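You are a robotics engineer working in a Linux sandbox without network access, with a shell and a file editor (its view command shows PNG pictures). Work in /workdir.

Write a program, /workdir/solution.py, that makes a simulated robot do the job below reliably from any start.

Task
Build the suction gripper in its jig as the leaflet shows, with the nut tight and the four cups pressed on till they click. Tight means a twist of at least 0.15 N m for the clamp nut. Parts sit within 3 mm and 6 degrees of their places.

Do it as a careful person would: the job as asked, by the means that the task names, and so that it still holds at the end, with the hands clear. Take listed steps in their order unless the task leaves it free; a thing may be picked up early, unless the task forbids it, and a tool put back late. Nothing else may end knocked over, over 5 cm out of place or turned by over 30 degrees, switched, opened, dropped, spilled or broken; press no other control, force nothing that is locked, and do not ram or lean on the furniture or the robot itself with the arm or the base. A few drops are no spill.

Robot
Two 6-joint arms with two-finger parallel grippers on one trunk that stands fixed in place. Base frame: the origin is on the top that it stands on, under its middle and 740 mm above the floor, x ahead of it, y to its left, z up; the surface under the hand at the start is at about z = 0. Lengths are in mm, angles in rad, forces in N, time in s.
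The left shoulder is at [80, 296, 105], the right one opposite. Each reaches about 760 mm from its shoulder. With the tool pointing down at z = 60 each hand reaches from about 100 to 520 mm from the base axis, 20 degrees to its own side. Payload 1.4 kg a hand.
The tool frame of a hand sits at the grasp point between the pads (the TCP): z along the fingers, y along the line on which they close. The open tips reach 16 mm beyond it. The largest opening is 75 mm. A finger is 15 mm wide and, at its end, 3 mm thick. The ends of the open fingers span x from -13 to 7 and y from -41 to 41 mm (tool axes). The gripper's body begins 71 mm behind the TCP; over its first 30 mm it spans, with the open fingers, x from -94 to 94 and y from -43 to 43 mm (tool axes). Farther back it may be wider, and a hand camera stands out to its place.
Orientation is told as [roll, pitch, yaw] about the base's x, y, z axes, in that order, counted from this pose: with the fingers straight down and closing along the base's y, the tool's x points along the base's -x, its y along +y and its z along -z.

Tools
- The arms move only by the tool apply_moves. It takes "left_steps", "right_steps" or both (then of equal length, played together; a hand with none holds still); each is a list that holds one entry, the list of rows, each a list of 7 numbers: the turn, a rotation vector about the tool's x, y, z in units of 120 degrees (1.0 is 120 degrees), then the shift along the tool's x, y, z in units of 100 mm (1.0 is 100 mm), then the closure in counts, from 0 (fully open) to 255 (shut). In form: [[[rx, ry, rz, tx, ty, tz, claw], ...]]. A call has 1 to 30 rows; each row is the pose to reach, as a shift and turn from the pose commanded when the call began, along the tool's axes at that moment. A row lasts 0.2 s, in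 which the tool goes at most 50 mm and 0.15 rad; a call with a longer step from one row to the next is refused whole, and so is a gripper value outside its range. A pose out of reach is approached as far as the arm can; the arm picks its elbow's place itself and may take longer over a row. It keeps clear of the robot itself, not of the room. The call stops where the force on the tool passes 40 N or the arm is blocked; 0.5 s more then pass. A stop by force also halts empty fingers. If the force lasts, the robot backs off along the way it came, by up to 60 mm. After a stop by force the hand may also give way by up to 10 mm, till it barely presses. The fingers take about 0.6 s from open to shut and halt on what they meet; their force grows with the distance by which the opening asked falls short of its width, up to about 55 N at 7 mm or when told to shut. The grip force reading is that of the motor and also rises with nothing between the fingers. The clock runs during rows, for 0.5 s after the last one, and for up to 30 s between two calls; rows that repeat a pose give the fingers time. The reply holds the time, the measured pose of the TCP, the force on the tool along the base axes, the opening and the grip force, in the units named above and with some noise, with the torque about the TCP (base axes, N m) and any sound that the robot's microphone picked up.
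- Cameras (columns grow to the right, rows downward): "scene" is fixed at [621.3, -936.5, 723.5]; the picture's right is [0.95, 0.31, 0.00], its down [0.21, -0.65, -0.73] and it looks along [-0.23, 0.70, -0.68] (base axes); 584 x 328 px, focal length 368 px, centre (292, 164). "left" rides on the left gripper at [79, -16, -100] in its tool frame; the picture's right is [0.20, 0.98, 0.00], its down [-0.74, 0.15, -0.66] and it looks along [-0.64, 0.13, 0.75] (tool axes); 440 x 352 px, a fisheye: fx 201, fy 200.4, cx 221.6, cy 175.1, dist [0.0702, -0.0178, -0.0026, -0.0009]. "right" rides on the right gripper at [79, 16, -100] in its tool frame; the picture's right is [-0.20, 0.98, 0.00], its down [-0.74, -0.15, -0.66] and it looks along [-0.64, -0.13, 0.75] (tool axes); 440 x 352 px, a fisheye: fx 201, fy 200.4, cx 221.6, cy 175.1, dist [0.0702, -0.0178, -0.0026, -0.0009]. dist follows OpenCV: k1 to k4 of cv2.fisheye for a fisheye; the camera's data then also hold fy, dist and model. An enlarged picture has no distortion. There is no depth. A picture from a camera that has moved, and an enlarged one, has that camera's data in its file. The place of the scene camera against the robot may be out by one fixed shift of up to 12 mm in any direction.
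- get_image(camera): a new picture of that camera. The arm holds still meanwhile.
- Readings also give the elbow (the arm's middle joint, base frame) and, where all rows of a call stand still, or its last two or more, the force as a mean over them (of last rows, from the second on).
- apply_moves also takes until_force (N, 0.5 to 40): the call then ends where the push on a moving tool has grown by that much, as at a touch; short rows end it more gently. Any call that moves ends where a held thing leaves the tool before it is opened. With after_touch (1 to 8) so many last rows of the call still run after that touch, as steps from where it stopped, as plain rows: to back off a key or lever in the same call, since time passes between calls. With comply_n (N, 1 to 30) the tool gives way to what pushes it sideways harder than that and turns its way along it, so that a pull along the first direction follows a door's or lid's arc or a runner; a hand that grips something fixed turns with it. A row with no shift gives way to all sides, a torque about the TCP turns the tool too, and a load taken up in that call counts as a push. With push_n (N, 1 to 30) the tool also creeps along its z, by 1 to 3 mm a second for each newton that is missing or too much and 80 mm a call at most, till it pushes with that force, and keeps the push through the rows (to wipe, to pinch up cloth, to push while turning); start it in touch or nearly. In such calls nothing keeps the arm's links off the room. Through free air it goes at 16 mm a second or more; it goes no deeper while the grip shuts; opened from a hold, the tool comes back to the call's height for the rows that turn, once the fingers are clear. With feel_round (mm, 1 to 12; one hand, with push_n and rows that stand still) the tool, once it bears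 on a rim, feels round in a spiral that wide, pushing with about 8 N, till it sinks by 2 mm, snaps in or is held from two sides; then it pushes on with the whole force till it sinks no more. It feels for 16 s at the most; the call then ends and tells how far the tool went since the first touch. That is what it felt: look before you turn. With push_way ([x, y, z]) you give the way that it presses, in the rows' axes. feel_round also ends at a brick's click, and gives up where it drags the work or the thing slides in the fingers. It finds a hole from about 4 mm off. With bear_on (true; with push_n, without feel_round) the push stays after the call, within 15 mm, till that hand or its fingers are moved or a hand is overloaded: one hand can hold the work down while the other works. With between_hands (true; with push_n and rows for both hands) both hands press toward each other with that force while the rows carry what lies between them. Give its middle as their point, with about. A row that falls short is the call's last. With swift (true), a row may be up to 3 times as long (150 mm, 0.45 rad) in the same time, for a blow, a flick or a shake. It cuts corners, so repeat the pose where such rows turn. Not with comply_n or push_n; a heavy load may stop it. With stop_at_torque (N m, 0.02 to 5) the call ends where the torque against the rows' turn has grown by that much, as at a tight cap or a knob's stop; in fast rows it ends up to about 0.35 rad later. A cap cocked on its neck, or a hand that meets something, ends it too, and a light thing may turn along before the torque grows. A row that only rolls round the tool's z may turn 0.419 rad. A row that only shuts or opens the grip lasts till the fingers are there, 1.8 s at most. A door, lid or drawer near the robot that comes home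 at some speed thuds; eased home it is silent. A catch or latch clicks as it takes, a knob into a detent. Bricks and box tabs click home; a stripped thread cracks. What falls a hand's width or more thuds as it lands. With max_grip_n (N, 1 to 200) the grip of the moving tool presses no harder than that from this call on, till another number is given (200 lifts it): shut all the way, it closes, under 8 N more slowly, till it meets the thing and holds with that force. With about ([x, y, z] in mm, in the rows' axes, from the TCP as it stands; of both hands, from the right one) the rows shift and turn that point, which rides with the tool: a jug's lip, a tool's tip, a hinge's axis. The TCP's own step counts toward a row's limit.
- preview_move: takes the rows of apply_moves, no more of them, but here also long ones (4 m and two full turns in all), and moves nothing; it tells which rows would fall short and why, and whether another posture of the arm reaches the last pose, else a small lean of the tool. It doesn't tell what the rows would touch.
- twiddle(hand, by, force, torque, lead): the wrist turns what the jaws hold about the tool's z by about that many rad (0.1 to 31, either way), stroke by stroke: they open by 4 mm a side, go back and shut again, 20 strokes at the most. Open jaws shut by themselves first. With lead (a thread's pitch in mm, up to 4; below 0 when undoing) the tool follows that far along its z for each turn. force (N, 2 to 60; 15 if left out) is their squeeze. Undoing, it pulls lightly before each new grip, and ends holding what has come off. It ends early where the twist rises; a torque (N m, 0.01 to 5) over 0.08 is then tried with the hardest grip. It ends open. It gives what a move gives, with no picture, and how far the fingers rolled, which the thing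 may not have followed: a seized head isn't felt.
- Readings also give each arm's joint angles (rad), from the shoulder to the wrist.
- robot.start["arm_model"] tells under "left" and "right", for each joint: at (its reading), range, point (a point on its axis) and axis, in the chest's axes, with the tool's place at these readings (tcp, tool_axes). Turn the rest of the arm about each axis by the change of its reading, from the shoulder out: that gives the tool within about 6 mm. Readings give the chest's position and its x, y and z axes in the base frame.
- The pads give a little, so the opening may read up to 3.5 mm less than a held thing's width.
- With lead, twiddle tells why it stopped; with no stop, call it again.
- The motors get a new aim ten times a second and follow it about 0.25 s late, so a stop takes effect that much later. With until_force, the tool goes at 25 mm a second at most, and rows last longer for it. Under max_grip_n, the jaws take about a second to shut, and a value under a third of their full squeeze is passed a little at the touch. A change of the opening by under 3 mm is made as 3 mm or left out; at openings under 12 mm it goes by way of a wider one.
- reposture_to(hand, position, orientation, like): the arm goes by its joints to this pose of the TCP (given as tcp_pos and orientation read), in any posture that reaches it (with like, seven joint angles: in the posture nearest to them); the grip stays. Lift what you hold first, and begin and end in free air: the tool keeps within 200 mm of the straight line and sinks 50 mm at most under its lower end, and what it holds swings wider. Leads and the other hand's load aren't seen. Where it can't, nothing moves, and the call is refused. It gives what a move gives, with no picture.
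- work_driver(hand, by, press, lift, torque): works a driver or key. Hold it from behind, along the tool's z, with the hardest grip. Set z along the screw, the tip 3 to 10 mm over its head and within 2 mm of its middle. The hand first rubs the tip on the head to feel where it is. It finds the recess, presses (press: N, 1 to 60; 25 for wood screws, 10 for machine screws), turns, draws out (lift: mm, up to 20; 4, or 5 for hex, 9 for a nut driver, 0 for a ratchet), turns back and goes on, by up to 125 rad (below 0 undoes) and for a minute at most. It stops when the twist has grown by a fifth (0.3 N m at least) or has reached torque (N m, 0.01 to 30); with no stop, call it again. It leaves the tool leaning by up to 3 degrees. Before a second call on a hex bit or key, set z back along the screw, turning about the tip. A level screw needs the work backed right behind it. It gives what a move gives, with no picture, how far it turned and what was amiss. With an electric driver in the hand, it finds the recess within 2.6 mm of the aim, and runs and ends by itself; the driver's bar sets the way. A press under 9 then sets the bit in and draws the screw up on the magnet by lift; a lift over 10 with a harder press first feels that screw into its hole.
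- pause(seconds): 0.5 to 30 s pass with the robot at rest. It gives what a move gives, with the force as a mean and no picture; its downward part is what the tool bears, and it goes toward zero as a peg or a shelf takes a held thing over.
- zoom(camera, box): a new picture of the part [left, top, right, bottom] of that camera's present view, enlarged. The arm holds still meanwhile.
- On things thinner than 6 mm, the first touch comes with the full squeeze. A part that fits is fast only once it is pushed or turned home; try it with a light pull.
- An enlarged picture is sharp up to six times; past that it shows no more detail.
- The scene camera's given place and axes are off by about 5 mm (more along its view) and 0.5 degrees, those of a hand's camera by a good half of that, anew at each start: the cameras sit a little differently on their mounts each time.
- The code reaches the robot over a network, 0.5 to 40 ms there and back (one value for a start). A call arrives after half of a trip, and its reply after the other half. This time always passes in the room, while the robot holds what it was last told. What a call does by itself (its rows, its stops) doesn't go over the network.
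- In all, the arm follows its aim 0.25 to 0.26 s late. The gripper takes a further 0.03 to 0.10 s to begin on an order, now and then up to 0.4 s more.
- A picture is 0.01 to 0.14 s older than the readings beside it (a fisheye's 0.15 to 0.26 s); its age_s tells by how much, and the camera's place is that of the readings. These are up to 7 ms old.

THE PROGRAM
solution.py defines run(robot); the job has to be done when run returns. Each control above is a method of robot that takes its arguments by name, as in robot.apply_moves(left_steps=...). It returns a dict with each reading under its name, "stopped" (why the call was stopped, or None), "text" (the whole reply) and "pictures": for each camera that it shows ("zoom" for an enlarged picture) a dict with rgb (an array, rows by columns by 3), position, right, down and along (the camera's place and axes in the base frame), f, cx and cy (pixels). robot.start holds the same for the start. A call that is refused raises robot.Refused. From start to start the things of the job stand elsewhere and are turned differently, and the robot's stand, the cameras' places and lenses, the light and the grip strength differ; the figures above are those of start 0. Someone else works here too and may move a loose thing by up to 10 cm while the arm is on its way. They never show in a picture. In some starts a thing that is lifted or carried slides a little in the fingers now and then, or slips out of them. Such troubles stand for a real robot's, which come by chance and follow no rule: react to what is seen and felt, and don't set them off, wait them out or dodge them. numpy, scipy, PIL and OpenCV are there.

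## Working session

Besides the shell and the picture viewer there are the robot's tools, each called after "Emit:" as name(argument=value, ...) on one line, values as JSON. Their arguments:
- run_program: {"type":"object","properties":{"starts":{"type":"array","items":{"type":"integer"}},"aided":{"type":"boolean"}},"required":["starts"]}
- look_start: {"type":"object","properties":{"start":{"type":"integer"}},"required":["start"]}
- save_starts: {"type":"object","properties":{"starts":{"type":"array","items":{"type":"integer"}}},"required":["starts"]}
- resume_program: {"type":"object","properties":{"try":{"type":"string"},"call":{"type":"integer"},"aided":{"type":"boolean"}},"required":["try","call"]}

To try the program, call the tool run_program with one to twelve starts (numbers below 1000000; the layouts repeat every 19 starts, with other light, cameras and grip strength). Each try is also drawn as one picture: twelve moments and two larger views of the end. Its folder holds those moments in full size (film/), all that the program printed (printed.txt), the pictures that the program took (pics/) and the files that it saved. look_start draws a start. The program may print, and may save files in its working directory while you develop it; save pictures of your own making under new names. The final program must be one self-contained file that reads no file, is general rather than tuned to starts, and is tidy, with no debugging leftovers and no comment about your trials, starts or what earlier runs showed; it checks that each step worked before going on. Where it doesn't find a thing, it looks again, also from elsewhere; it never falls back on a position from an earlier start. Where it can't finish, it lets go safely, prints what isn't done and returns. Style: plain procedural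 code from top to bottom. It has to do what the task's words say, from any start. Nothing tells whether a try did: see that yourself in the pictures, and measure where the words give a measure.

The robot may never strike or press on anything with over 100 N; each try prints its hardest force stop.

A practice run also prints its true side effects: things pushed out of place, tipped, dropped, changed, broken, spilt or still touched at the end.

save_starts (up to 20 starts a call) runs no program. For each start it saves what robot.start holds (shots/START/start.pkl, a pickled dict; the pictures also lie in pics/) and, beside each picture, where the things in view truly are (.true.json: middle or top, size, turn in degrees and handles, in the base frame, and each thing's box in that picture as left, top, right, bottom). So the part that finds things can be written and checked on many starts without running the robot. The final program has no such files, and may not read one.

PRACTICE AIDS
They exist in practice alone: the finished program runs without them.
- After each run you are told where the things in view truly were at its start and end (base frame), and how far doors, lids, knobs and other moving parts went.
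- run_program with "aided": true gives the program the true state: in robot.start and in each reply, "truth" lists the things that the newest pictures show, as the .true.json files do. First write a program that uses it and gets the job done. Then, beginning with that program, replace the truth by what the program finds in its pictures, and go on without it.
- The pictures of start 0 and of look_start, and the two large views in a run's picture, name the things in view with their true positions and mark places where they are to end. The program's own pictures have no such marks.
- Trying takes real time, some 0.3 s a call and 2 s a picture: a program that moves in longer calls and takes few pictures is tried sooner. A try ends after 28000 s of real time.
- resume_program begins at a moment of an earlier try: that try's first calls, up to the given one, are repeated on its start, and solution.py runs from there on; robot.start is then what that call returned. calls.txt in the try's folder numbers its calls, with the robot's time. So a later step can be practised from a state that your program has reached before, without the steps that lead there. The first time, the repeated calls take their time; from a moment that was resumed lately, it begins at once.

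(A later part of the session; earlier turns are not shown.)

```bash
cd /workdir && cat src/50_survey.py
```

```text
# ------------------------------------------------------------------ looking

STOCK = {"hub": 1, "stem": 4, "long arm": 1, "short arm": 1, "ejector": 1, "nut": 1, "spring": 4, "cup": 4}
TABLE_MIDDLE, TABLE_REACH = np.array([350.0, 0.0]), 760


def things(kind=None, state=None):
    return [t for t in S["things"] if kind in (None, t["kind"]) and state in (None, t["state"])]


def add_thing(kind, pose, state="loose"):
    S["things"].append(dict(kind=kind, pose=pose, state=state, failures=[]))
    log("add", kind, vector(pose)[:3], np.degrees(yaw_of(pose)))  # dev
    return S["things"][-1]


def forget(thing):
    """Strikes off a part that is not where it was thought to be; the next search begins there."""
    S["things"] = [other for other in S["things"] if other is not thing]
    S["lost at"] = thing["pose"][:3, 3]
    log("FORGET", thing["kind"], thing["pose"][:3, 3])  # dev


def on_table(T):
    """The same pose, level and with the table at its proper height."""
    return upright(T[0, 3], T[1, 3], yaw_of(T))


def nearest_twin(kind, T, like):
    """Of the poses in which a thing looks the same as at T, the one nearest to another."""
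    spin, folds = yaw_of(inv(T) @ like), KINDS[kind]["folds"]
    return T @ turn(2, spin - wrap(spin, 2 * np.pi / folds) if folds else spin)


def bodies(camera, but=(), margin=None):
    """All that a camera may see, as (shape, pose); with a margin, as hulls that are so much too big."""
    found = []
    for thing in S["things"]:
        about = KINDS[thing["kind"]]
        if about["shape"] and thing["state"] != "held" and not any(thing is b for b in but):
            found.append((about["shape"] if margin is None else filled(about["hulls"], margin), thing["pose"]))
    for hand in HANDS:
        arm = S[hand]
        found.append((fingers(arm["gap"]), tool_at(hand)) if hand == camera else (filled(arm_hulls(hand), 8), np.eye(4)))
        if arm["load"] and not any(arm["load"] is b for b in but):
            found.append((KINDS[arm["load"]["kind"]]["shape"], tool_at(hand) @ arm["grip"]))
    return found


def peek(camera, points, margin=10.0):
    """An enlarged picture that takes in the points and so many mm round them."""
    lens = S["scene"] if camera == "scene" else S[camera]["fisheye"]
    pose = S["scene error"] @ lens["told"] if camera == "scene" else tool_at(camera) @ S[camera]["lens"]
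    local = moved(inv(pose), np.reshape(points, (-1, 3)))
    uv, extra = project(lens, local), (margin * lens["f"] / norm(local))[:, None]
    limit = np.array(lens["size"])
    low, high = np.clip((uv - extra).min(0), 0, limit), np.clip((uv + extra).max(0), 0, limit)
    side = np.clip((high - low).max(), 60, 300)
    corner = np.clip((low + high - side) / 2, 0, limit - side)
    reply = S["robot"].zoom(camera=camera, box=[int(v) for v in (*corner, *(corner + side))])
    return prepared(reply["pictures"]["zoom"], pose)


def corners_of(kind, T):
    signs = np.array(list(itertools.product((-1, 1), repeat=3)))
    return np.vstack([moved(T @ frame, signs * half) for frame, half, _ in KINDS[kind]["hulls"]])


def scene_picture():
    """The scene camera's view of the table at four times its size, pieced together."""
    whole = prepared(S["robot"].get_image(camera="scene")["pictures"]["scene"])
    width, height = np.array(whole["size"]) // 4
    rgb = cv2.resize(whole["rgb"][:4 * height, :4 * width].astype(np.float32), None, fx=4, fy=4)
    spots = pixels(whole, table_spots(40))
    for i, j in np.unique((spots[inside(whole, spots, 0)] // [width, height]).astype(int).clip(0, 3), axis=0):
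        box = [int(v) for v in (i * width, j * height, (i + 1) * width, (j + 1) * height)]
        tile = cv2.resize(S["robot"].zoom(camera="scene", box=box)["pictures"]["zoom"]["rgb"], (4 * width, 4 * height))
        area = rgb[4 * box[1]:4 * box[3], 4 * box[0]:4 * box[2]]
        area[:] = tile * (area.mean((0, 1)) / tile.mean((0, 1)))
    picture = prepared(dict(whole, rgb=rgb, f=4 * whole["f"], cx=4 * whole["cx"], cy=4 * whole["cy"]))
    return dict(picture, pose=S["scene error"] @ picture["told"])


def table_spots(step):
    """Spots on the table that a hand can reach."""
    spots = np.stack(np.meshgrid(np.arange(-60, 800, step), np.arange(-720, 721, step), 0.0), -1).reshape(-1, 3)
    reach = np.array([norm(spots[:, :2] - S[hand]["base"][:2]) for hand in HANDS]).min(0)
    return spots[(reach > 110) & (reach < 740)]


def parked(hand, swing):
    return np.array([swing * np.sign(S[hand]["base"][1]), -0.45, 1.9, 1.45, 0, 0])


def park_swings(hand):
    """The swings at which an arm can wait, those that hide least from the scene camera first."""
    whole, spots = S["scene"], table_spots(25)
    weight, swings = np.exp(-(norm(spots[:, :2] - [330, 0]) / 350) ** 2), np.array([0.9, 1.2, 1.5, 1.9, 2.3])
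    seen = [weight @ sampled(open_view(whole, [(filled(arm_hulls(hand, parked(hand, swing))), np.eye(4))]), pixels(whole, spots))
            for swing in swings]
    return swings[np.argsort(-np.array(seen) / weight.sum() + 0.02 * np.abs(swings - 1.5))]


def draw_back(hand, swing):
    """Folds an arm and swings it aside; nothing on the table has to be known for that."""
    folded = parked(hand, swing)
    return follow(hand, spaced(hand, [S[hand]["q"], np.r_[S[hand]["q"][0], folded[1:]], folded], 38, 0.115), 75)


def find_jig(camera, picture, centre, reach):
    """Adds the jig if a picture shows it; the scene camera is levelled by it."""
    found = find(picture, "jig", centre, reach, bodies(camera, margin=8), sureness=12)
    log("jig", camera, [f[:2] for f in found])  # dev
    if found and found[0][0] > 0.6:
        seen = fit_pose([picture], KINDS["jig"]["shape"], found[0][2], [5, 5, 8, 0.006, 0.006, 0.02], bodies(camera))[0]
        jig = on_table(shift(0.5 * (at_height(picture, pixels(picture, seen[:3, 3]), 0) - seen[:3, 3])) @ seen)
        picture["pose"] = jig @ inv(seen) @ picture["pose"]
        S["jig"], S["adrift"] = add_thing("jig", jig, "fixed"), camera != "scene"
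        if camera == "scene":
            S["scene error"] = jig @ inv(seen)


def find_jig_and_leaflet():
    """Finds both: with the scene camera, or else with the hands' cameras from high up. Returns the scene camera's picture."""
    for choice in range(2):
        for hand in HANDS:
            draw_back(hand, park_swings(hand)[choice])
        overview = scene_picture()
        S["overview"] = open_view(S["scene"], bodies("scene", margin=10))
        if not things("jig"):
            find_jig("scene", overview, TABLE_MIDDLE, 450)
        if things("jig"):
            find_leaflet("scene", overview)
        if things("leaflet"):
            return overview
    for (shoulder, elbow), swing, hand in itertools.product(((-0.42, 1.62), (-0.55, 1.45)), (0.3, -0.4, 1.0), HANDS):
        if not things("leaflet") and go_to(hand, np.r_[parked(hand, swing)[0], shoulder, elbow, 1.45, 0, 0], 75):
            picture = peek(hand, moved(tool_at(hand), [[x, y, 300] for x in (-200, 120) for y in (-300, 300)]))
            if not things("jig"):
                find_jig(hand, picture, at_height(picture, np.array(picture["size"]) / 2, 0), 300)
                if things("jig"):
                    find_leaflet("scene", overview)
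            if things("jig") and not things("leaflet"):
                find_leaflet(hand, picture)
    return overview


def find_leaflet(camera, picture):
    hiding = bodies(camera, margin=8)
    mask, shape, fits = open_view(picture, hiding), KINDS["leaflet"]["shape"], []
    for blob in blobs(picture, mask, "leaflet", TABLE_MIDDLE, TABLE_REACH, KINDS["leaflet"]["middle"][2])[:2]:
        facing = np.arctan2(blob[1], blob[0]) - np.pi / 2
        trials = [slide(picture, mask, "leaflet", upright(*blob[:2], facing + yaw) @ shift(0, 26), 120)
                  for yaw in np.arange(-1.2, 1.21, 0.12)]
        for standing, T in sorted(trials, key=lambda trial: -trial[0])[:5]:
            for nudge in (-20, 0, 20):
                P, share = settle_on_table(picture, "leaflet", T @ shift(0, nudge), hiding, 25, 2)
                fits.append((share + slide(picture, mask, "leaflet", P, 0)[0], P))
    merit, T = max(fits, key=lambda fit: fit[0], default=(0, None))
    log("leaflet", merit, np.round(sorted([f[0] for f in fits])[::-1], 2))  # dev
    if merit > 0.65:
        add_thing("leaflet", on_table(T), "fixed")
        along = nearest_twin("jig", S["jig"]["pose"], T)
        add_thing("wall", upright(T[0, 3], T[1, 3], yaw_of(along)) @ shift(0, 110), "fixed")


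def find_tray(picture, hiding):
    mask = open_view(picture, hiding)
    for blob in blobs(picture, mask, "tray", TABLE_MIDDLE, TABLE_REACH, KINDS["tray"]["middle"][2])[:1]:
        standing, T = slide(picture, mask, "tray", upright(*blob[:2]), 30)
        if standing > 0.5:
            add_thing("tray", on_table(T), "fixed")


def jig_guesses(picture, hiding):
    """Where the jig may be in a picture from a camera that is turned and shifted by more than is known; the likeliest first."""
    jig, eye, mask, guesses = S["jig"]["pose"], picture["pose"][:3, 3], open_view(picture, hiding), []
    for yaw, farther in itertools.product((-0.12, 0, 0.12), (-0.14, -0.07, 0, 0.07, 0.14)):
        T = shift(farther * (jig[:3, 3] - eye)) @ jig @ turn(2, yaw)
        standing, P = slide(picture, mask, "jig", T, 70)
        swing = np.cross(*[unit(moved(pose, KINDS["jig"]["middle"]) - eye) for pose in (T, P)])
        guesses.append((standing, shift(eye) @ motion([0, 0, 0, *swing]) @ shift(-eye) @ T))
    return [T for _, T in sorted(guesses, key=lambda guess: -guess[0])]


def sight_jig(hand, sighting):
    """Measures the jig in a picture from a hand's camera; returns whether it was seen well."""
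    arm, jig, shape = S[hand], S["jig"]["pose"], KINDS["jig"]["shape"]
    tool = tool_at(hand, sighting["q"])
    picture, hiding = dict(sighting["picture"], pose=tool @ arm["lens"]), [(fingers(75), tool)]

    def fitted(T, reach):
        reaches = np.geomspace(max(reach * scale_at(picture, T[:3, 3]), 6), 2.5, 6)
        return fit_pose([picture], shape, T, [20, 20, 20, 0.1, 0.1, 0.1], hiding, reaches)

    best = fitted(picture["pose"] @ sighting["seen"], 4) if "seen" in sighting else fitted(jig, 10)
    for T in [jig, *jig_guesses(picture, hiding)[:4]] if best[1] < 0.85 else []:
        if best[1] < 0.85:
            best = max(best, fitted(T, 15), fitted(T, 7), key=lambda fit: fit[1])
    T, share, count, doubt = best
    log("sight jig", hand, round(share, 2), count, round(picture["f"]), vector(inv(jig) @ T) * [1, 1, 1, 1000, 1000, 1000], np.sqrt(np.diag(doubt)) * [1, 1, 1, 1000, 1000, 1000])  # dev
    if share < 0.85: show("jig", picture, [(shape, T)], hiding)  # dev
    doubt = 2 * doubt + np.diag(np.square([0.5, 0.5, 0.3, 0.001, 0.001, 0.002]))
    sighting.update(seen=inv(picture["pose"]) @ T, weight=np.linalg.cholesky(inv(doubt)))
    return share > 0.75 and count > 60


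def viewpoints(hand, swings, count):
    """Random arm angles at which the hand points downward, well clear of all things."""
    angles = S["dice"].uniform([swings[0], -0.6, 0.7, 0, -0.6, -1.9], [swings[1], 1.2, 2.5, 1.45, 0.6, 1.9], (count, 6))
    tools = tool_at(hand, angles)
    able = (tools[:, 2, 2] < -0.65) & (tools[:, 2, 3] > 120) & (tools[:, 2, 3] < 330)
    room, lowest = clearance(tools[able], gripper_balls(hand, 75), surroundings(hand) + KINDS["mast"]["hulls"], 60)
    return angles[able][(room > 55) & (lowest > 110) & (own_room(hand, angles[able], 75) > 5)]


def in_view(hand, angles, points):
    """For each set of angles: which points the hand's camera shows clear of the fingers, and the way to them."""
    tools = tool_at(hand, angles)
    sight = points - (tools @ S[hand]["lens"])[:, None, :3, 3]
    local = sight @ tools[:, :3, :3]
    ahead, aside = np.arctan2(-local[..., 0], local[..., 2]), np.arctan2(np.abs(local[..., 1]), norm(local[..., ::2]))
    return (ahead > 0) & (ahead < 0.6) & (aside < 0.6), sight


def jig_views(hand, count):
    """Arm angles, as unlike as may be, from which the hand's camera has a good view of the jig."""
    jig = S["jig"]["pose"]
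    way = jig[:2, 3] - S[hand]["base"][:2]
    angles = viewpoints(hand, np.arctan2(way[1], way[0]) + np.array([-0.7, 0.7]), 30000)
    shown, sight = in_view(hand, angles, moved(jig, [[x, y, 23] for x in (-120, 0, 120) for y in (-82, 0, 82)]))
    distance = norm(sight[:, 4])
    good = (shown.mean(1) > 0.6) & (distance < max(300, norm(way) - 170)) & (sight[:, 4, 2] < -0.55 * distance)
    angles, merit = angles[good], (shown.mean(1) + distance / 400 - 0.1 * norm(angles[:, 4:]))[good]
    log("views", len(angles))  # dev
    views = [angles[merit.argmax()]] if len(angles) else []
    while 0 < len(views) < count:
        views.append(angles[np.argmax(norm((angles[:, None] - views) * [2, 1.5, 1.5, 1.5, 1.5, 0.7]).min(1))])
    return views


def learn_lens(hand, pictures):
    """Finds how a hand's camera truly sits, from its view of the open fingers."""
    arm = S[hand]
    own, shape, lens = [dict(picture, pose=arm["told lens"]) for picture in pictures], fingers(75), arm["told lens"]
    spread = [4, 4, 8, 0.005, 0.005, 0.005]
    fits = [fit_pose(own[:2], shape, np.eye(4), spread, (), (20, 10, 5, 2.5), lens, [x, 0, z, 0, 0, 0], 60)
            for x, z in itertools.product((-4, 0, 4), (-8, 0, 8))]
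    start = vector(inv(lens) @ max(fits, key=lambda fit: fit[1])[0] @ lens)
    T, share, _, _ = fit_pose(own, shape, np.eye(4), spread, (), (5, 3, 2.5), lens, start, 150)
    log("lens", hand, np.round([f[1] for f in fits], 2), share, vector(T) * [1, 1, 1, 1000, 1000, 1000])  # dev
    show("lens", own[0], [(fingers(75), T)], [])  # dev
    arm["lens"] = inv(T) @ arm["told lens"]
    adopt(hand, arm["errors"])


def anchor_jig(hand):
    """Moves a jig that only a hand's camera has found so that this arm stands where it is told to."""
    arm = S[hand]
    drift = upright(*(arm["base"][:2] + arm["errors"][7:9]), arm["errors"][0] + arm["errors"][12]) @ shift(*-arm["base"][:2])
    S["jig"]["pose"], S["adrift"] = inv(drift) @ S["jig"]["pose"], False
    log("anchor", milli(drift), S["jig"]["pose"][:3, 3])  # dev
    arm["errors"][[0, 7, 8, 12]] = 0
    learn_errors(hand)


def calibrate(hand, count):
    """Learns an arm's errors from views of the jig. Returns whether there were enough."""
    arm, views, sightings, close_ups = S[hand], jig_views(hand, count), [], []
    while views:
        view = views.pop(np.argmin(norm(np.array(views) - arm["q"])) if sightings else 0)
        if not go_to(hand, view, 75):
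            continue
        margin = 50 if len(arm["sightings"]) < 2 else 15
        sightings.append(dict(q=arm["q"], picture=peek(hand, corners_of("jig", S["jig"]["pose"]), margin)))
        if len(close_ups) < 4:
            close_ups.append(peek(hand, moved(tool_at(hand), [[0, 45, 10], [0, -45, 10]])))
        if sight_jig(hand, sightings[-1]):
            arm["sightings"].append(sightings[-1])
            learn_errors(hand)
    if arm["sightings"]:
        learn_lens(hand, close_ups)
        arm["sightings"] = [sighting for sighting in sightings if sight_jig(hand, sighting)]
    if len(arm["sightings"]) < 3:
        return False
    learn_errors(hand)
    if S["adrift"]:
        anchor_jig(hand)
    log(hand, "errors", arm["errors"][:6] * 1000, arm["errors"][6:] * ([1] * 4 + [1000] * 3 + [1] * 3 + [1000] * 3), "rms", S["rms"], len(arm["sightings"]))  # dev
    return True


def label_side():
    """Finds the jig's axes as the leaflet has them, with the label toward -x."""
    patch, ink = np.stack(np.meshgrid(np.arange(-108, -35, 0.5), np.arange(-74, -54, 0.5), 23.0), -1)[:, :, 0], np.zeros(2)
    sightings = [sighting for hand in HANDS for sighting in S[hand]["sightings"]]
    for sighting, side in itertools.product(sightings, (0, 1)):
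        picture = sighting["picture"]
        uv = project(picture, moved(sighting["seen"] @ turn(2, side * np.pi), patch))
        light = sampled(np.log(picture["planes"][..., 0] + 4), uv)
        detail = np.abs(light - cv2.GaussianBlur(light, (0, 0), 4)) * inside(picture, uv)
        ink[side] += np.minimum(detail, 0.05).mean()
    log("label", ink * 1000)  # dev
    for sighting in sightings:
        del sighting["picture"]
    S["front"] = S["jig"]["pose"] @ turn(2, np.pi * ink.argmax())


def missing():
    return [kind for kind, count in STOCK.items() if len(things(kind)) < count]


def refit(picture, kind, T, hiding, reach):
    """Fits a part that rests within reach (mm) of T. Returns how well it stands out, how well it fits, and its pose."""
    standing, T = slide(picture, open_view(picture, hiding), kind, T, reach)
    T, share = settle_on_table(picture, kind, T, hiding, 0.03 * KINDS[kind]["size"] + 2.5, 1.0, thorough=True)
    return standing, share, T


def spot(camera, picture, kind, centre, reach, most, but=()):
    """The poses of up to most parts of a kind that a picture shows; a close-up settles what is doubtful."""
    found = find(picture, kind, centre, reach, bodies(camera, but, margin=2), most=most, sureness=3)
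    log("stock", camera, kind, [(round(float(a), 2), round(float(b), 2), *T[:2, 3].round().astype(int).tolist()) for a, b, T in found])  # dev
    found, poses = [f for f in found if is_free(kind, f[2], but)], []
    if kind == "spring":  # its wire is too fine to show from afar
        found = sorted([(0.5, standing, T) for _, standing, T in found if standing > 0.3], key=lambda f: -f[1])
    for share, _, T in found[:most + 2]:
        if 0.35 < share < 0.7 and len(poses) < most:
            _, share, T = refit(peek(camera, corners_of(kind, T), 25), kind, on_table(T), bodies(camera, but), 10)
            log("   close-up", kind, round(float(share), 2), T[:2, 3])  # dev
        if share > 0.6:
            poses.append(on_table(T))
    return poses[:most]


def take_stock(camera, picture, centre, reach):
    """Adds the missing parts that a picture shows."""
    if not things("tray"):
        find_tray(picture, bodies(camera, margin=4))
    for kind in sorted(missing(), key=lambda kind: KINDS[kind]["tint"] not in HUES):
        for T in spot(camera, picture, kind, centre, reach, STOCK[kind] - len(things(kind))):
            if is_free(kind, T):
                add_thing(kind, T)


def is_free(kind, T, but=()):
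    """Whether a thing could stand there, beside all else that is known."""
    centre = moved(T, KINDS[kind]["middle"])[None]
    return all(distances(centre, one)[0] > 3 for one in thing_hulls(but) + arm_hulls("left")[:2] + arm_hulls("right")[:2])


def search(kinds):
    """Looks over the table with the hands' cameras, from one place after another, until no part of these kinds is missing.

    It begins near where a part was lost, or else with what the scene camera could not see.
    """
    near, S["lost at"] = S["lost at"], None
    spots = moved(S["front"], np.stack(np.meshgrid(np.arange(-600, 601, 25), np.arange(-380, 330, 25), 15), -1).reshape(-1, 3))
    spots = spots[np.all([distances(spots, one) > 5 for one in thing_hulls(things(state="loose"))], axis=0)]
    worth = np.exp(-(norm((moved(inv(S["front"]), spots)) / [520, 300, 1e9])) ** 4)
    if near is None:
        worth *= 1 - 0.7 * sampled(S["overview"], pixels(S["scene"], spots))
    else:
        worth = 0.01 * worth + np.exp(-(norm(spots[:, :2] - near[:2]) / 130) ** 2)
    views = []
    for hand in HANDS:
        angles = viewpoints(hand, (-2.3, 2.3), 7000)
        shown, sight = in_view(hand, angles, spots)
        views += [(hand, q, good) for q, good in zip(angles, shown & (norm(sight) < 400) & (sight[..., 2] < -0.6 * norm(sight)))]
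    for _ in range(30):
        if not set(missing()) & set(kinds):
            break
        hand, q, good = views.pop(np.argmax([worth[good].sum() * (1 + 0.4 * (hand == S["working"])) for hand, _, good in views]))
        if good.any() and go_to(hand, q, 75):
            picture = peek(hand, spots[good], 25)
            log("search", hand, spots[good].mean(0), good.sum(), round(worth.sum()), missing())  # dev
            take_stock(hand, picture, spots[good].mean(0)[:2], 260)
            worth[good] *= 0.5 - 0.38 * sampled(open_view(picture, bodies(hand)), pixels(picture, spots[good]))


def make_room(hand, goal=None):
    """Parks the other arm before this one sets to work, on the side away from the angles that it goes to."""
    other, S["working"] = other_of(hand), hand
    if goal is not None:
        tools, balls = tool_at(hand, goal)[None], gripper_balls(hand, 75)
        rests = [S[other]["rest"], *[parked(other, swing) for swing in (1.5, 0.9, 0.3, 2.2)], parked(other, 1.5) + [0, 0.65, -0.65, 0, 0, 0]]
        S[other]["rest"] = max(rests, key=lambda q: clearance(tools, balls, arm_hulls(other, q)[2:], 110.0)[0][0])
    if norm(S[other]["q"] - S[other]["rest"]) < 0.2:
        return True
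    if norm(tool_at(hand)[:2, 3] - S[other]["base"][:2]) < 330:
        travel(hand, S[hand]["rest"])
    return travel(other, S[other]["rest"], 75)


def go_to(hand, goal, gap=None):
    return not np.isnan(goal).any() and make_room(hand, goal) and travel(hand, goal, gap)


def begin(robot):
    S.update(robot=robot, things=[], heard="", working=None, dice=np.random.default_rng(0),
             scene=prepared(robot.start["pictures"]["scene"]))
    S["scene error"], S["lost at"] = np.eye(4), None
    for hand in HANDS:
        shoulder = robot.start["arm_model"][hand]["point"]
        base = np.array([*shoulder[0][:2], robot.start["chest position"][2]])
        S[hand] = dict(base=base, bias=np.zeros(6), claw=0, load=None, sightings=[], levels=[],
                       fisheye=prepared(robot.start["pictures"][hand]))
    note(robot.start)
    for hand in HANDS:
        arm = S[hand]
        arm["lens"] = arm["told lens"] = inv(forward(hand, arm["q"])) @ arm["fisheye"]["told"]
        adopt(hand, np.zeros(len(DOUBT)))
    for hand in HANDS:
        S[hand]["rest"] = parked(hand, park_swings(hand)[0])
        reset_aim(hand)
    add_thing("mast", np.eye(4), "fixed")


def survey():
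    """Finds all things and learns both arms' errors. Returns what stands in the way of the job, if anything."""
    picture = find_jig_and_leaflet()
    if not things("leaflet"):
        return "the jig or the leaflet was not found"
    take_stock("scene", picture, TABLE_MIDDLE, TABLE_REACH)
    S["main"] = min(HANDS, key=lambda hand: norm(S["jig"]["pose"][:2, 3] - S[hand]["base"][:2]))
    for hand in sorted(HANDS, key=lambda hand: (hand == S["main"]) != S["adrift"]):
        if not calibrate(hand, 10 if hand == S["main"] else 7):
            return "the %s arm could not be measured against the jig" % hand
    things("mast")[0]["pose"] = upright(*np.mean([S[hand]["errors"][7:9] for hand in HANDS], axis=0))
    label_side()
    search(STOCK)
```

```bash
cd /workdir && cat src/60_plan.py src/75_fasten.py src/80_job.py
```

```text
# ------------------------------------------------------- choosing how to hold

PAD = np.array([-0.5, 0, 7.0])  # the middle of the pads' grip, in the tool's axes
TIP = np.array([4.0, 0, 15.0])
ALL_ROUND = np.radians(np.arange(0, 360, 15))
TILTS = np.radians([0, 12, 24, 35, 45, 52])
STRETCHES = [(-12, 0), (-24, 0), (-36, 0), (48, 6), (53, 6), (58, 6)]  # tilt (degrees) and loss of depth of grips for hard places

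# width: between the pads; holds: the points to grip; headings: where the fingers' back edges may point;
# high: a point to grip where those can't be reached; entry: how far above its seat a part first meets what takes it; keys: the points that have to meet their mates.
GRIPS = {
    "hub": dict(width=14, holds=[(0, 0, 42)], high=[(0, 0, 52)], headings=ALL_ROUND, entry=12.5, keys=[(25, 25, 0), (-25, -25, 0)]),
    "stem": dict(width=10, holds=[(0, 0, 42)], high=[(0, 0, 55)], headings=ALL_ROUND, entry=12.5, keys=[(0, 0, 0)]),
    "long arm": dict(width=24, holds=[(-23, 0, 13), (23, 0, 13)], headings=[0, np.pi], entry=49, keys=[(95, 0, 0), (-95, 0, 0)]),
    "short arm": dict(width=24, holds=[(0, y, 13) for y in (-32, -26, 26, 32)], headings=[np.pi / 2, -np.pi / 2], entry=49,
                      keys=[(0, 60, 0), (0, -60, 0)]),
    "ejector": dict(width=48, holds=[(0, 0, 14)], headings=[0, np.pi], entry=31, keys=[(0, 17, 0), (0, -17, 0)]),
    "nut": dict(width=30, holds=[(0, 0, 14)], headings=ALL_ROUND, entry=9, keys=[(0, 0, 0)]),
    "spring": dict(width=16, holds=[(0, 0, 15)], high=[(0, 0, 21)], headings=ALL_ROUND, entry=33, keys=[(0, 0, 0)]),
    "cup": dict(width=40, squeeze=18, give=12, holds=[(0, 0, 22)], high=[(0, 0, 28)], headings=ALL_ROUND, entry=9, keys=[(0, 0, 0)]),
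}


def wide_gap(kind):
    return min(GRIPS[kind]["width"] + 17, 75)


def narrow_gap(kind):
    return GRIPS[kind]["width"] + 9


def grasps(kind):
    """Tool poses in a part's axes, as (class, turn about the part's axis); how awkward each class is; and which are plain.

    A round part is held alike from all sides, so one class has them all. Only a plain grip will do for seating a part.
    """
    about, poses, awkward = GRIPS[kind], [], []
    groups = [[heading] for heading in about["headings"]] if KINDS[kind]["folds"] else [about["headings"]]
    plain = [(hold, tilt, 0) for hold in about["holds"] for tilt in TILTS]
    rare = [(hold, np.radians(tilt), loss) for hold in about["holds"] + about.get("high", []) for tilt, loss in STRETCHES]
    for (hold, tilt, loss), headings in itertools.product(plain + rare, groups):
        poses.append(shift(*hold) @ turn(2, headings) @ turn(1, -tilt) @ DOWN @ shift(-PAD - [0, 0, loss]))
        awkward.append(((tilt - 0.21) / 0.3) ** 2 + norm(np.array(hold[:2])) / 30 + loss)
    return np.array(poses), np.array(awkward), np.arange(len(poses)) < len(plain) * len(groups)


def effort(hand, tools, gap, hulls, rise=0.0):
    """How hard it is to put the open gripper at each pose, coming from rise (mm) above; inf where it can't be done."""
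    flat = tools.reshape(-1, 4, 4)
    q, cost = angles_for(hand, flat), np.full(len(flat), np.inf)
    able = np.flatnonzero(in_range(q, 0.02) & in_range(angles_for(hand, backed(flat, rise))) & (flat[:, 2, 2] < -0.4))
    balls, rooms = gripper_balls(hand, gap), np.full(len(flat), 20.0)
    for height in (0, 25, 55):
        if len(able):
            poses = backed(flat[able], height)
            room, lowest = clearance(poses, balls, hulls, 20.0)
            angles = angles_for(hand, poses)
            own = own_room(hand, np.where(np.isnan(angles), q[able], angles), gap)
            rooms[able] = np.minimum.reduce([rooms[able], room, own + 1.5])
            able = able[(rooms[able] > 1.5) & (lowest > 1.2)]
    strain = 1.5 * q[able, 4] ** 2 + 0.15 * q[able, 5] ** 2 + 3 * np.maximum(1 - q[able, 2], 0) + 2 * np.maximum(q[able, 2] - 2.3, 0)
    cost[able] = strain + 5 * np.exp(-rooms[able] / 5)
    return cost.reshape(tools.shape[:-2])


def can_press(hand, tools, force):
    """Whether the arm may be ordered so far beyond each pose that it presses down with a force."""
    q = np.nan_to_num(angles_for(hand, tools.reshape(-1, 4, 4)))
    orders = q - force * np.array([jacobian(hand, one)[2] for one in q]) / STIFFNESS
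    return (in_range(orders, -0.03) & (own_room(hand, orders, 40) > 0)).reshape(tools.shape[:-2])


def seating_effort(thing, tools):
    """How hard it is for the main hand to seat a part with the tool at each pose."""
    main, kind = S["main"], thing["kind"]
    cost = effort(main, tools, narrow_gap(kind), surroundings(main, [thing]), GRIPS[kind]["entry"] + 12)
    if kind == "nut":
        cost[tools[..., 2, 2] > -0.995] = np.inf  # the hand has to turn it about its own axis
    if kind == "cup":
        cost[~can_press(main, tools, 30)] = np.inf
    return cost


def twins(kind, T):
    """All the poses in which a part is the same as at T."""
    folds = KINDS[kind]["folds"]
    return T @ turn(2, np.arange(folds) * 2 * np.pi / folds if folds else ALL_ROUND)


def resting_places(thing, count):
    """Poses on free parts of the table at which a part can be set down for a new grip."""
    jig, hulls = S["jig"]["pose"], thing_hulls([thing]) + arm_hulls("left")[:2] + arm_hulls("right")[:2]
    table = things("wall")[0]["pose"]
    spots = np.c_[S["dice"].uniform([60, -560, -np.pi], [520, 560, np.pi], (40 * count, 3))]
    poses = np.array([upright(*place) for place in spots])
    local = moved(inv(table), poses[:, :3, 3])
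    reach = norm(poses[:, :2, 3] - S[S["main"]]["base"][:2])
    poses = poses[(local[:, 1] > -740) & (np.abs(local[:, 0] - moved(inv(table), jig[:3, 3])[0]) < 480) & (reach > 170) & (reach < 500)]
    room, _ = clearance(poses, load_balls(thing["kind"], np.eye(4)), hulls, 40.0)
    poses, room = poses[room > 14], room[room > 14]
    return poses[:count], 2 * np.exp(-room[:count] / 20)


def plan(thing, seat):
    """The first step of the best way to bring a part to its seat, by way of the table if need be.

    Returns the hand, the tool's pose on the part, and where to set it down (None for the seat); or None.
    """
    kind, main = thing["kind"], S["main"]
    tools, awkward, plain = grasps(kind)
    hulls = {hand: surroundings(hand, [thing]) for hand in HANDS}
    taking = {hand: effort(hand, on_table(thing["pose"]) @ tools, wide_gap(kind), hulls[hand])
              + thing["failures"].count(hand) * S["dice"].uniform(0.5, 3, tools.shape[:2]) for hand in HANDS}
    useful = plain | np.any([taking[hand].min(1) < np.inf for hand in HANDS], axis=0)
    tools, awkward, plain, taking = tools[useful], awkward[useful], plain[useful], {hand: taking[hand][useful] for hand in HANDS}
    seating = np.where(plain, seating_effort(thing, twins(kind, seat)[:, None] @ tools[:, 0]).min(0) + awkward, np.inf)
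    onward, places = {hand: np.where(hand == main, seating, np.inf) for hand in HANDS}, {hand: [None] * len(tools) for hand in HANDS}
    if (taking[main].min(1) + seating).min() > 5:
        poses, tight = resting_places(thing, 60 if KINDS[kind]["folds"] else 25)
        resting = {hand: effort(hand, poses[:, None, None] @ tools, wide_gap(kind), hulls[hand]).min(2) for hand in HANDS}
        for _ in range(3 if len(poses) else 0):
            rest = np.min([(resting[hand] + onward[hand]).min(1) for hand in HANDS], axis=0) + tight + 3
            for hand in HANDS:
                through = resting[hand] + rest[:, None] + 0.3 * awkward
                for k in np.flatnonzero(through.min(0) < onward[hand]):
                    onward[hand][k], places[hand][k] = through[:, k].min(), poses[through[:, k].argmin()]
    totals = {hand: taking[hand] + onward[hand][:, None] for hand in HANDS}
    hand = min(HANDS, key=lambda hand: totals[hand].min())
    k, side = np.unravel_index(totals[hand].argmin(), totals[hand].shape)
    log("plan", kind, thing["pose"][:2, 3], hand, "cost", round(totals[hand].min(), 1), "tilt", round(np.degrees(np.pi - lean_of(tools[k, side]))), "to", None if places[hand][k] is None else places[hand][k][:2, 3])  # dev
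    return (hand, tools[k, side], places[hand][k]) if totals[hand].min() < np.inf else None


# ---------------------------------------------------------- the nut, the cups

PITCH = 1.25


def circle(hand, seat, height, drop=0.0):
    """Joint angles that take the upright tool clockwise round the nut, as far as the wrist allows."""
    way = seat[:2, 3] - S[hand]["base"][:2]
    turns, hold = np.linspace(-2, 2, 33), GRIPS["nut"]["holds"][0][2]
    tools = np.array([upright(*seat[:2, 3], np.arctan2(way[1], way[0]) - a, seat[2, 3] + hold + height - drop * a / 4)
                      @ DOWN @ shift(-PAD + [1.5, 0, 0]) for a in turns])
    path = angles_for(hand, tools)
    room, _ = clearance(tools, gripper_balls(hand, 45), surroundings(hand, things(state="built") + [S["jig"]]))
    return path[in_range(path, 0.05) & (room > 5)]


def twist_home(hand):
    """Twists the nut with over twice what is asked. Returns whether it stands still under that."""
    arm = S[hand]
    set_gap(hand, 0)
    for _ in range(14):
        q = arm["q"]
        order = q + bearing(hand, PAD, [0, 0, 0], -620)
        send(hand, [*np.linspace(q, order, 3), *[order] * 4])
        log("   twist", (arm["q"] - q) * 1000, arm["torque"], arm["gap"])  # dev
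        tight = abs(arm["q"][5] - q[5]) < 0.012 and abs(arm["torque"][2]) > 0.2 and holding(hand)
        if tight or arm["q"][5] > 1.9:
            break
    send(hand, [arm["q"]] * 2)
    return tight


def tighten(hand, seat):
    """Screws the held nut down, stroke by stroke. Returns whether it is tight."""
    arm, height, snug = S[hand], THREAD, False
    for _ in range(20):
        if snug and twist_home(hand):
            return True
        set_gap(hand, 0, 18)
        if not holding(hand):
            return False
        path, heading, before = circle(hand, seat, height + 0.5, PITCH * 4 / (2 * np.pi)), yaw_of(tool_at(hand)), len(S["heard"])
        follow(hand, np.vstack([arm["q"], path[path[:, 5] > arm["q"][5] + 0.05]]), lead=bearing(hand, PAD, [0, 0, -2]), stop_at_torque=0.2)
        height = max(height - PITCH * ((heading - yaw_of(tool_at(hand)) + 0.3) % (2 * np.pi) - 0.3) / (2 * np.pi), 0)
        snug = "torque grew" in S["heard"][before:] or height == 0
        log("   stroke", round(height, 1), snug, arm["gap"], moved(inv(seat) @ tool_at(hand), PAD), arm["torque"])  # dev
        if not snug or arm["q"][5] > 1.3:
            set_gap(hand, 42)
            path = circle(hand, seat, height + 0.5)[::-1]
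            follow(hand, np.vstack([arm["q"], path[path[:, 5] < arm["q"][5]]]))
    return False


def press_home(hand, since):
    """Pushes the held cup down, harder each time. Returns whether it has clicked."""
    arm = S[hand]
    for push in (19, 26, 32, 36):
        q = arm["q"]
        down = q + lag(q, SHOULDER) + bearing(hand, arm["grip"][:3, 3], [0, 0, -push])
        send(hand, [*np.linspace(q, down, 4)[1:], down, down, *np.linspace(down, q, 3)[1:], q])
        if re.search("snap|click", S["heard"][since:]):
            return True
    return False


# ------------------------------------------------------------------ the job

def seats():
    """Each part's place in the jig, in the leaflet's order; of two like places, the farther one comes first."""
    jig, base = S["front"], S[S["main"]]["base"]
    posts = sorted(SEATS, key=lambda xy: -norm(moved(jig, [*xy, 0]) - base))
    order = [("hub", 0, 0, FLOOR), *[("stem", x, y, FLOOR) for x, y in posts], ("long arm", 0, 0, 32.5), ("short arm", 0, 0, 32.5),
             ("ejector", 0, 0, 48.5), ("nut", 0, 0, 70.5), *[("spring", x, y, 48.5) for x, y in posts], *[("cup", x, y, 72.5) for x, y in posts]]
    return [(kind, jig @ shift(x, y, z)) for kind, x, y, z in order]


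def fit_in(hand, seat):
    """Seats the held part, makes it fast if it needs that, and lets go. Returns whether it sits there."""
    arm, thing, since = S[hand], S[hand]["load"], len(S["heard"])
    kind, seen = thing["kind"], insert(hand, seat)
    if seen is None or (kind == "nut" and not tighten(hand, seen)) or (kind == "cup" and not press_home(hand, since)):
        return False
    seat = nearest_twin(kind, seat, seen)
    grasp = inv(seat) @ tool_at(hand)
    let_go(hand, "built", seat)
    height = inspect(hand, thing)
    if height is None or height > 3: log("INSPECT FAILED", height)  # dev
    if height is None:
        forget(thing)
    elif height > 3 and kind not in ("nut", "cup"):
        thing["pose"] = shift(0, 0, height) @ seat
        grab(hand, thing, grasp)
    return height is not None and height <= 3


def unload(hand):
    """Frees a hand after a step that failed: it sets its part down, or strikes it off if that has been dropped."""
    arm, thing = S[hand], S[hand]["load"]
    log("UNLOAD", thing["kind"], arm["gap"])  # dev
    checkpoint("unload")  # dev
    rise(hand, max(110 - tool_at(hand)[2, 3], GRIPS[thing["kind"]]["entry"] + 15))
    for place in resting_places(thing, 6)[0]:
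        if not holding(hand) or put(hand, place):
            break
    if arm["load"] and not holding(hand):
        thing["pose"], arm["load"] = tool_at(hand), None
        forget(thing)
        set_gap(hand, 75)


def bring(kind, seat):
    """Brings one part to its seat. Returns whether it is there."""
    for _ in range(10):
        if not things(kind, "loose"):
            search([kind])
        loose = sorted(things(kind, "loose"), key=lambda thing: norm(thing["pose"][:2, 3] - S[S["main"]]["base"][:2]))
        thing, step = next(((thing, step) for thing in loose for step in [plan(thing, seat)] if step), (None, None))
        if step is None:
            if not (loose and kind.endswith("arm") and rake(loose[0])):
                return False
            continue
        hand, grasp, place = step
        if not (approach(hand, thing, grasp, wide_gap(kind)) and grab(hand, thing, grasp)):
            thing["failures"].append(hand)
            continue
        checkpoint("held " + kind)  # dev
        if place is not None:
            put(hand, place)
        elif fit_in(hand, seat):
            return True
        if S[hand]["load"]:
            unload(hand)
        if thing["state"] == "built":
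            break
    return False


def build():
    """Brings all parts to their seats. Returns what is left undone, if anything."""
    order = seats()
    for step, (kind, seat) in enumerate(order):
        if step < len(things(state="built")): continue  # dev
        checkpoint("before %d %s" % (step, kind))  # dev
        if not bring(kind, seat):
            return "these parts are not in place: " + ", ".join(kind for kind, _ in order[step:])


def withdraw():
    """Sets down whatever is still held, and parks both arms clear of the work."""
    for hand in sorted(HANDS, key=lambda hand: hand != S["working"]):
        if S[hand]["load"]:
            unload(hand)
        if not S[hand]["load"] and norm(S[hand]["q"] - S[hand]["rest"]) > 0.2:
            travel(hand, S[hand]["rest"], 75)


def run(robot):
    robot = Counted(robot)  # dev
    begin(robot)
    try:
        undone = survey() or build()
    except robot.Refused as refusal:
        undone = "the robot refused a move: %s" % refusal
    checkpoint("end")  # dev
    with contextlib.suppress(robot.Refused):
        withdraw()
    print("Not done: " + undone if undone else "The gripper is built.")
```

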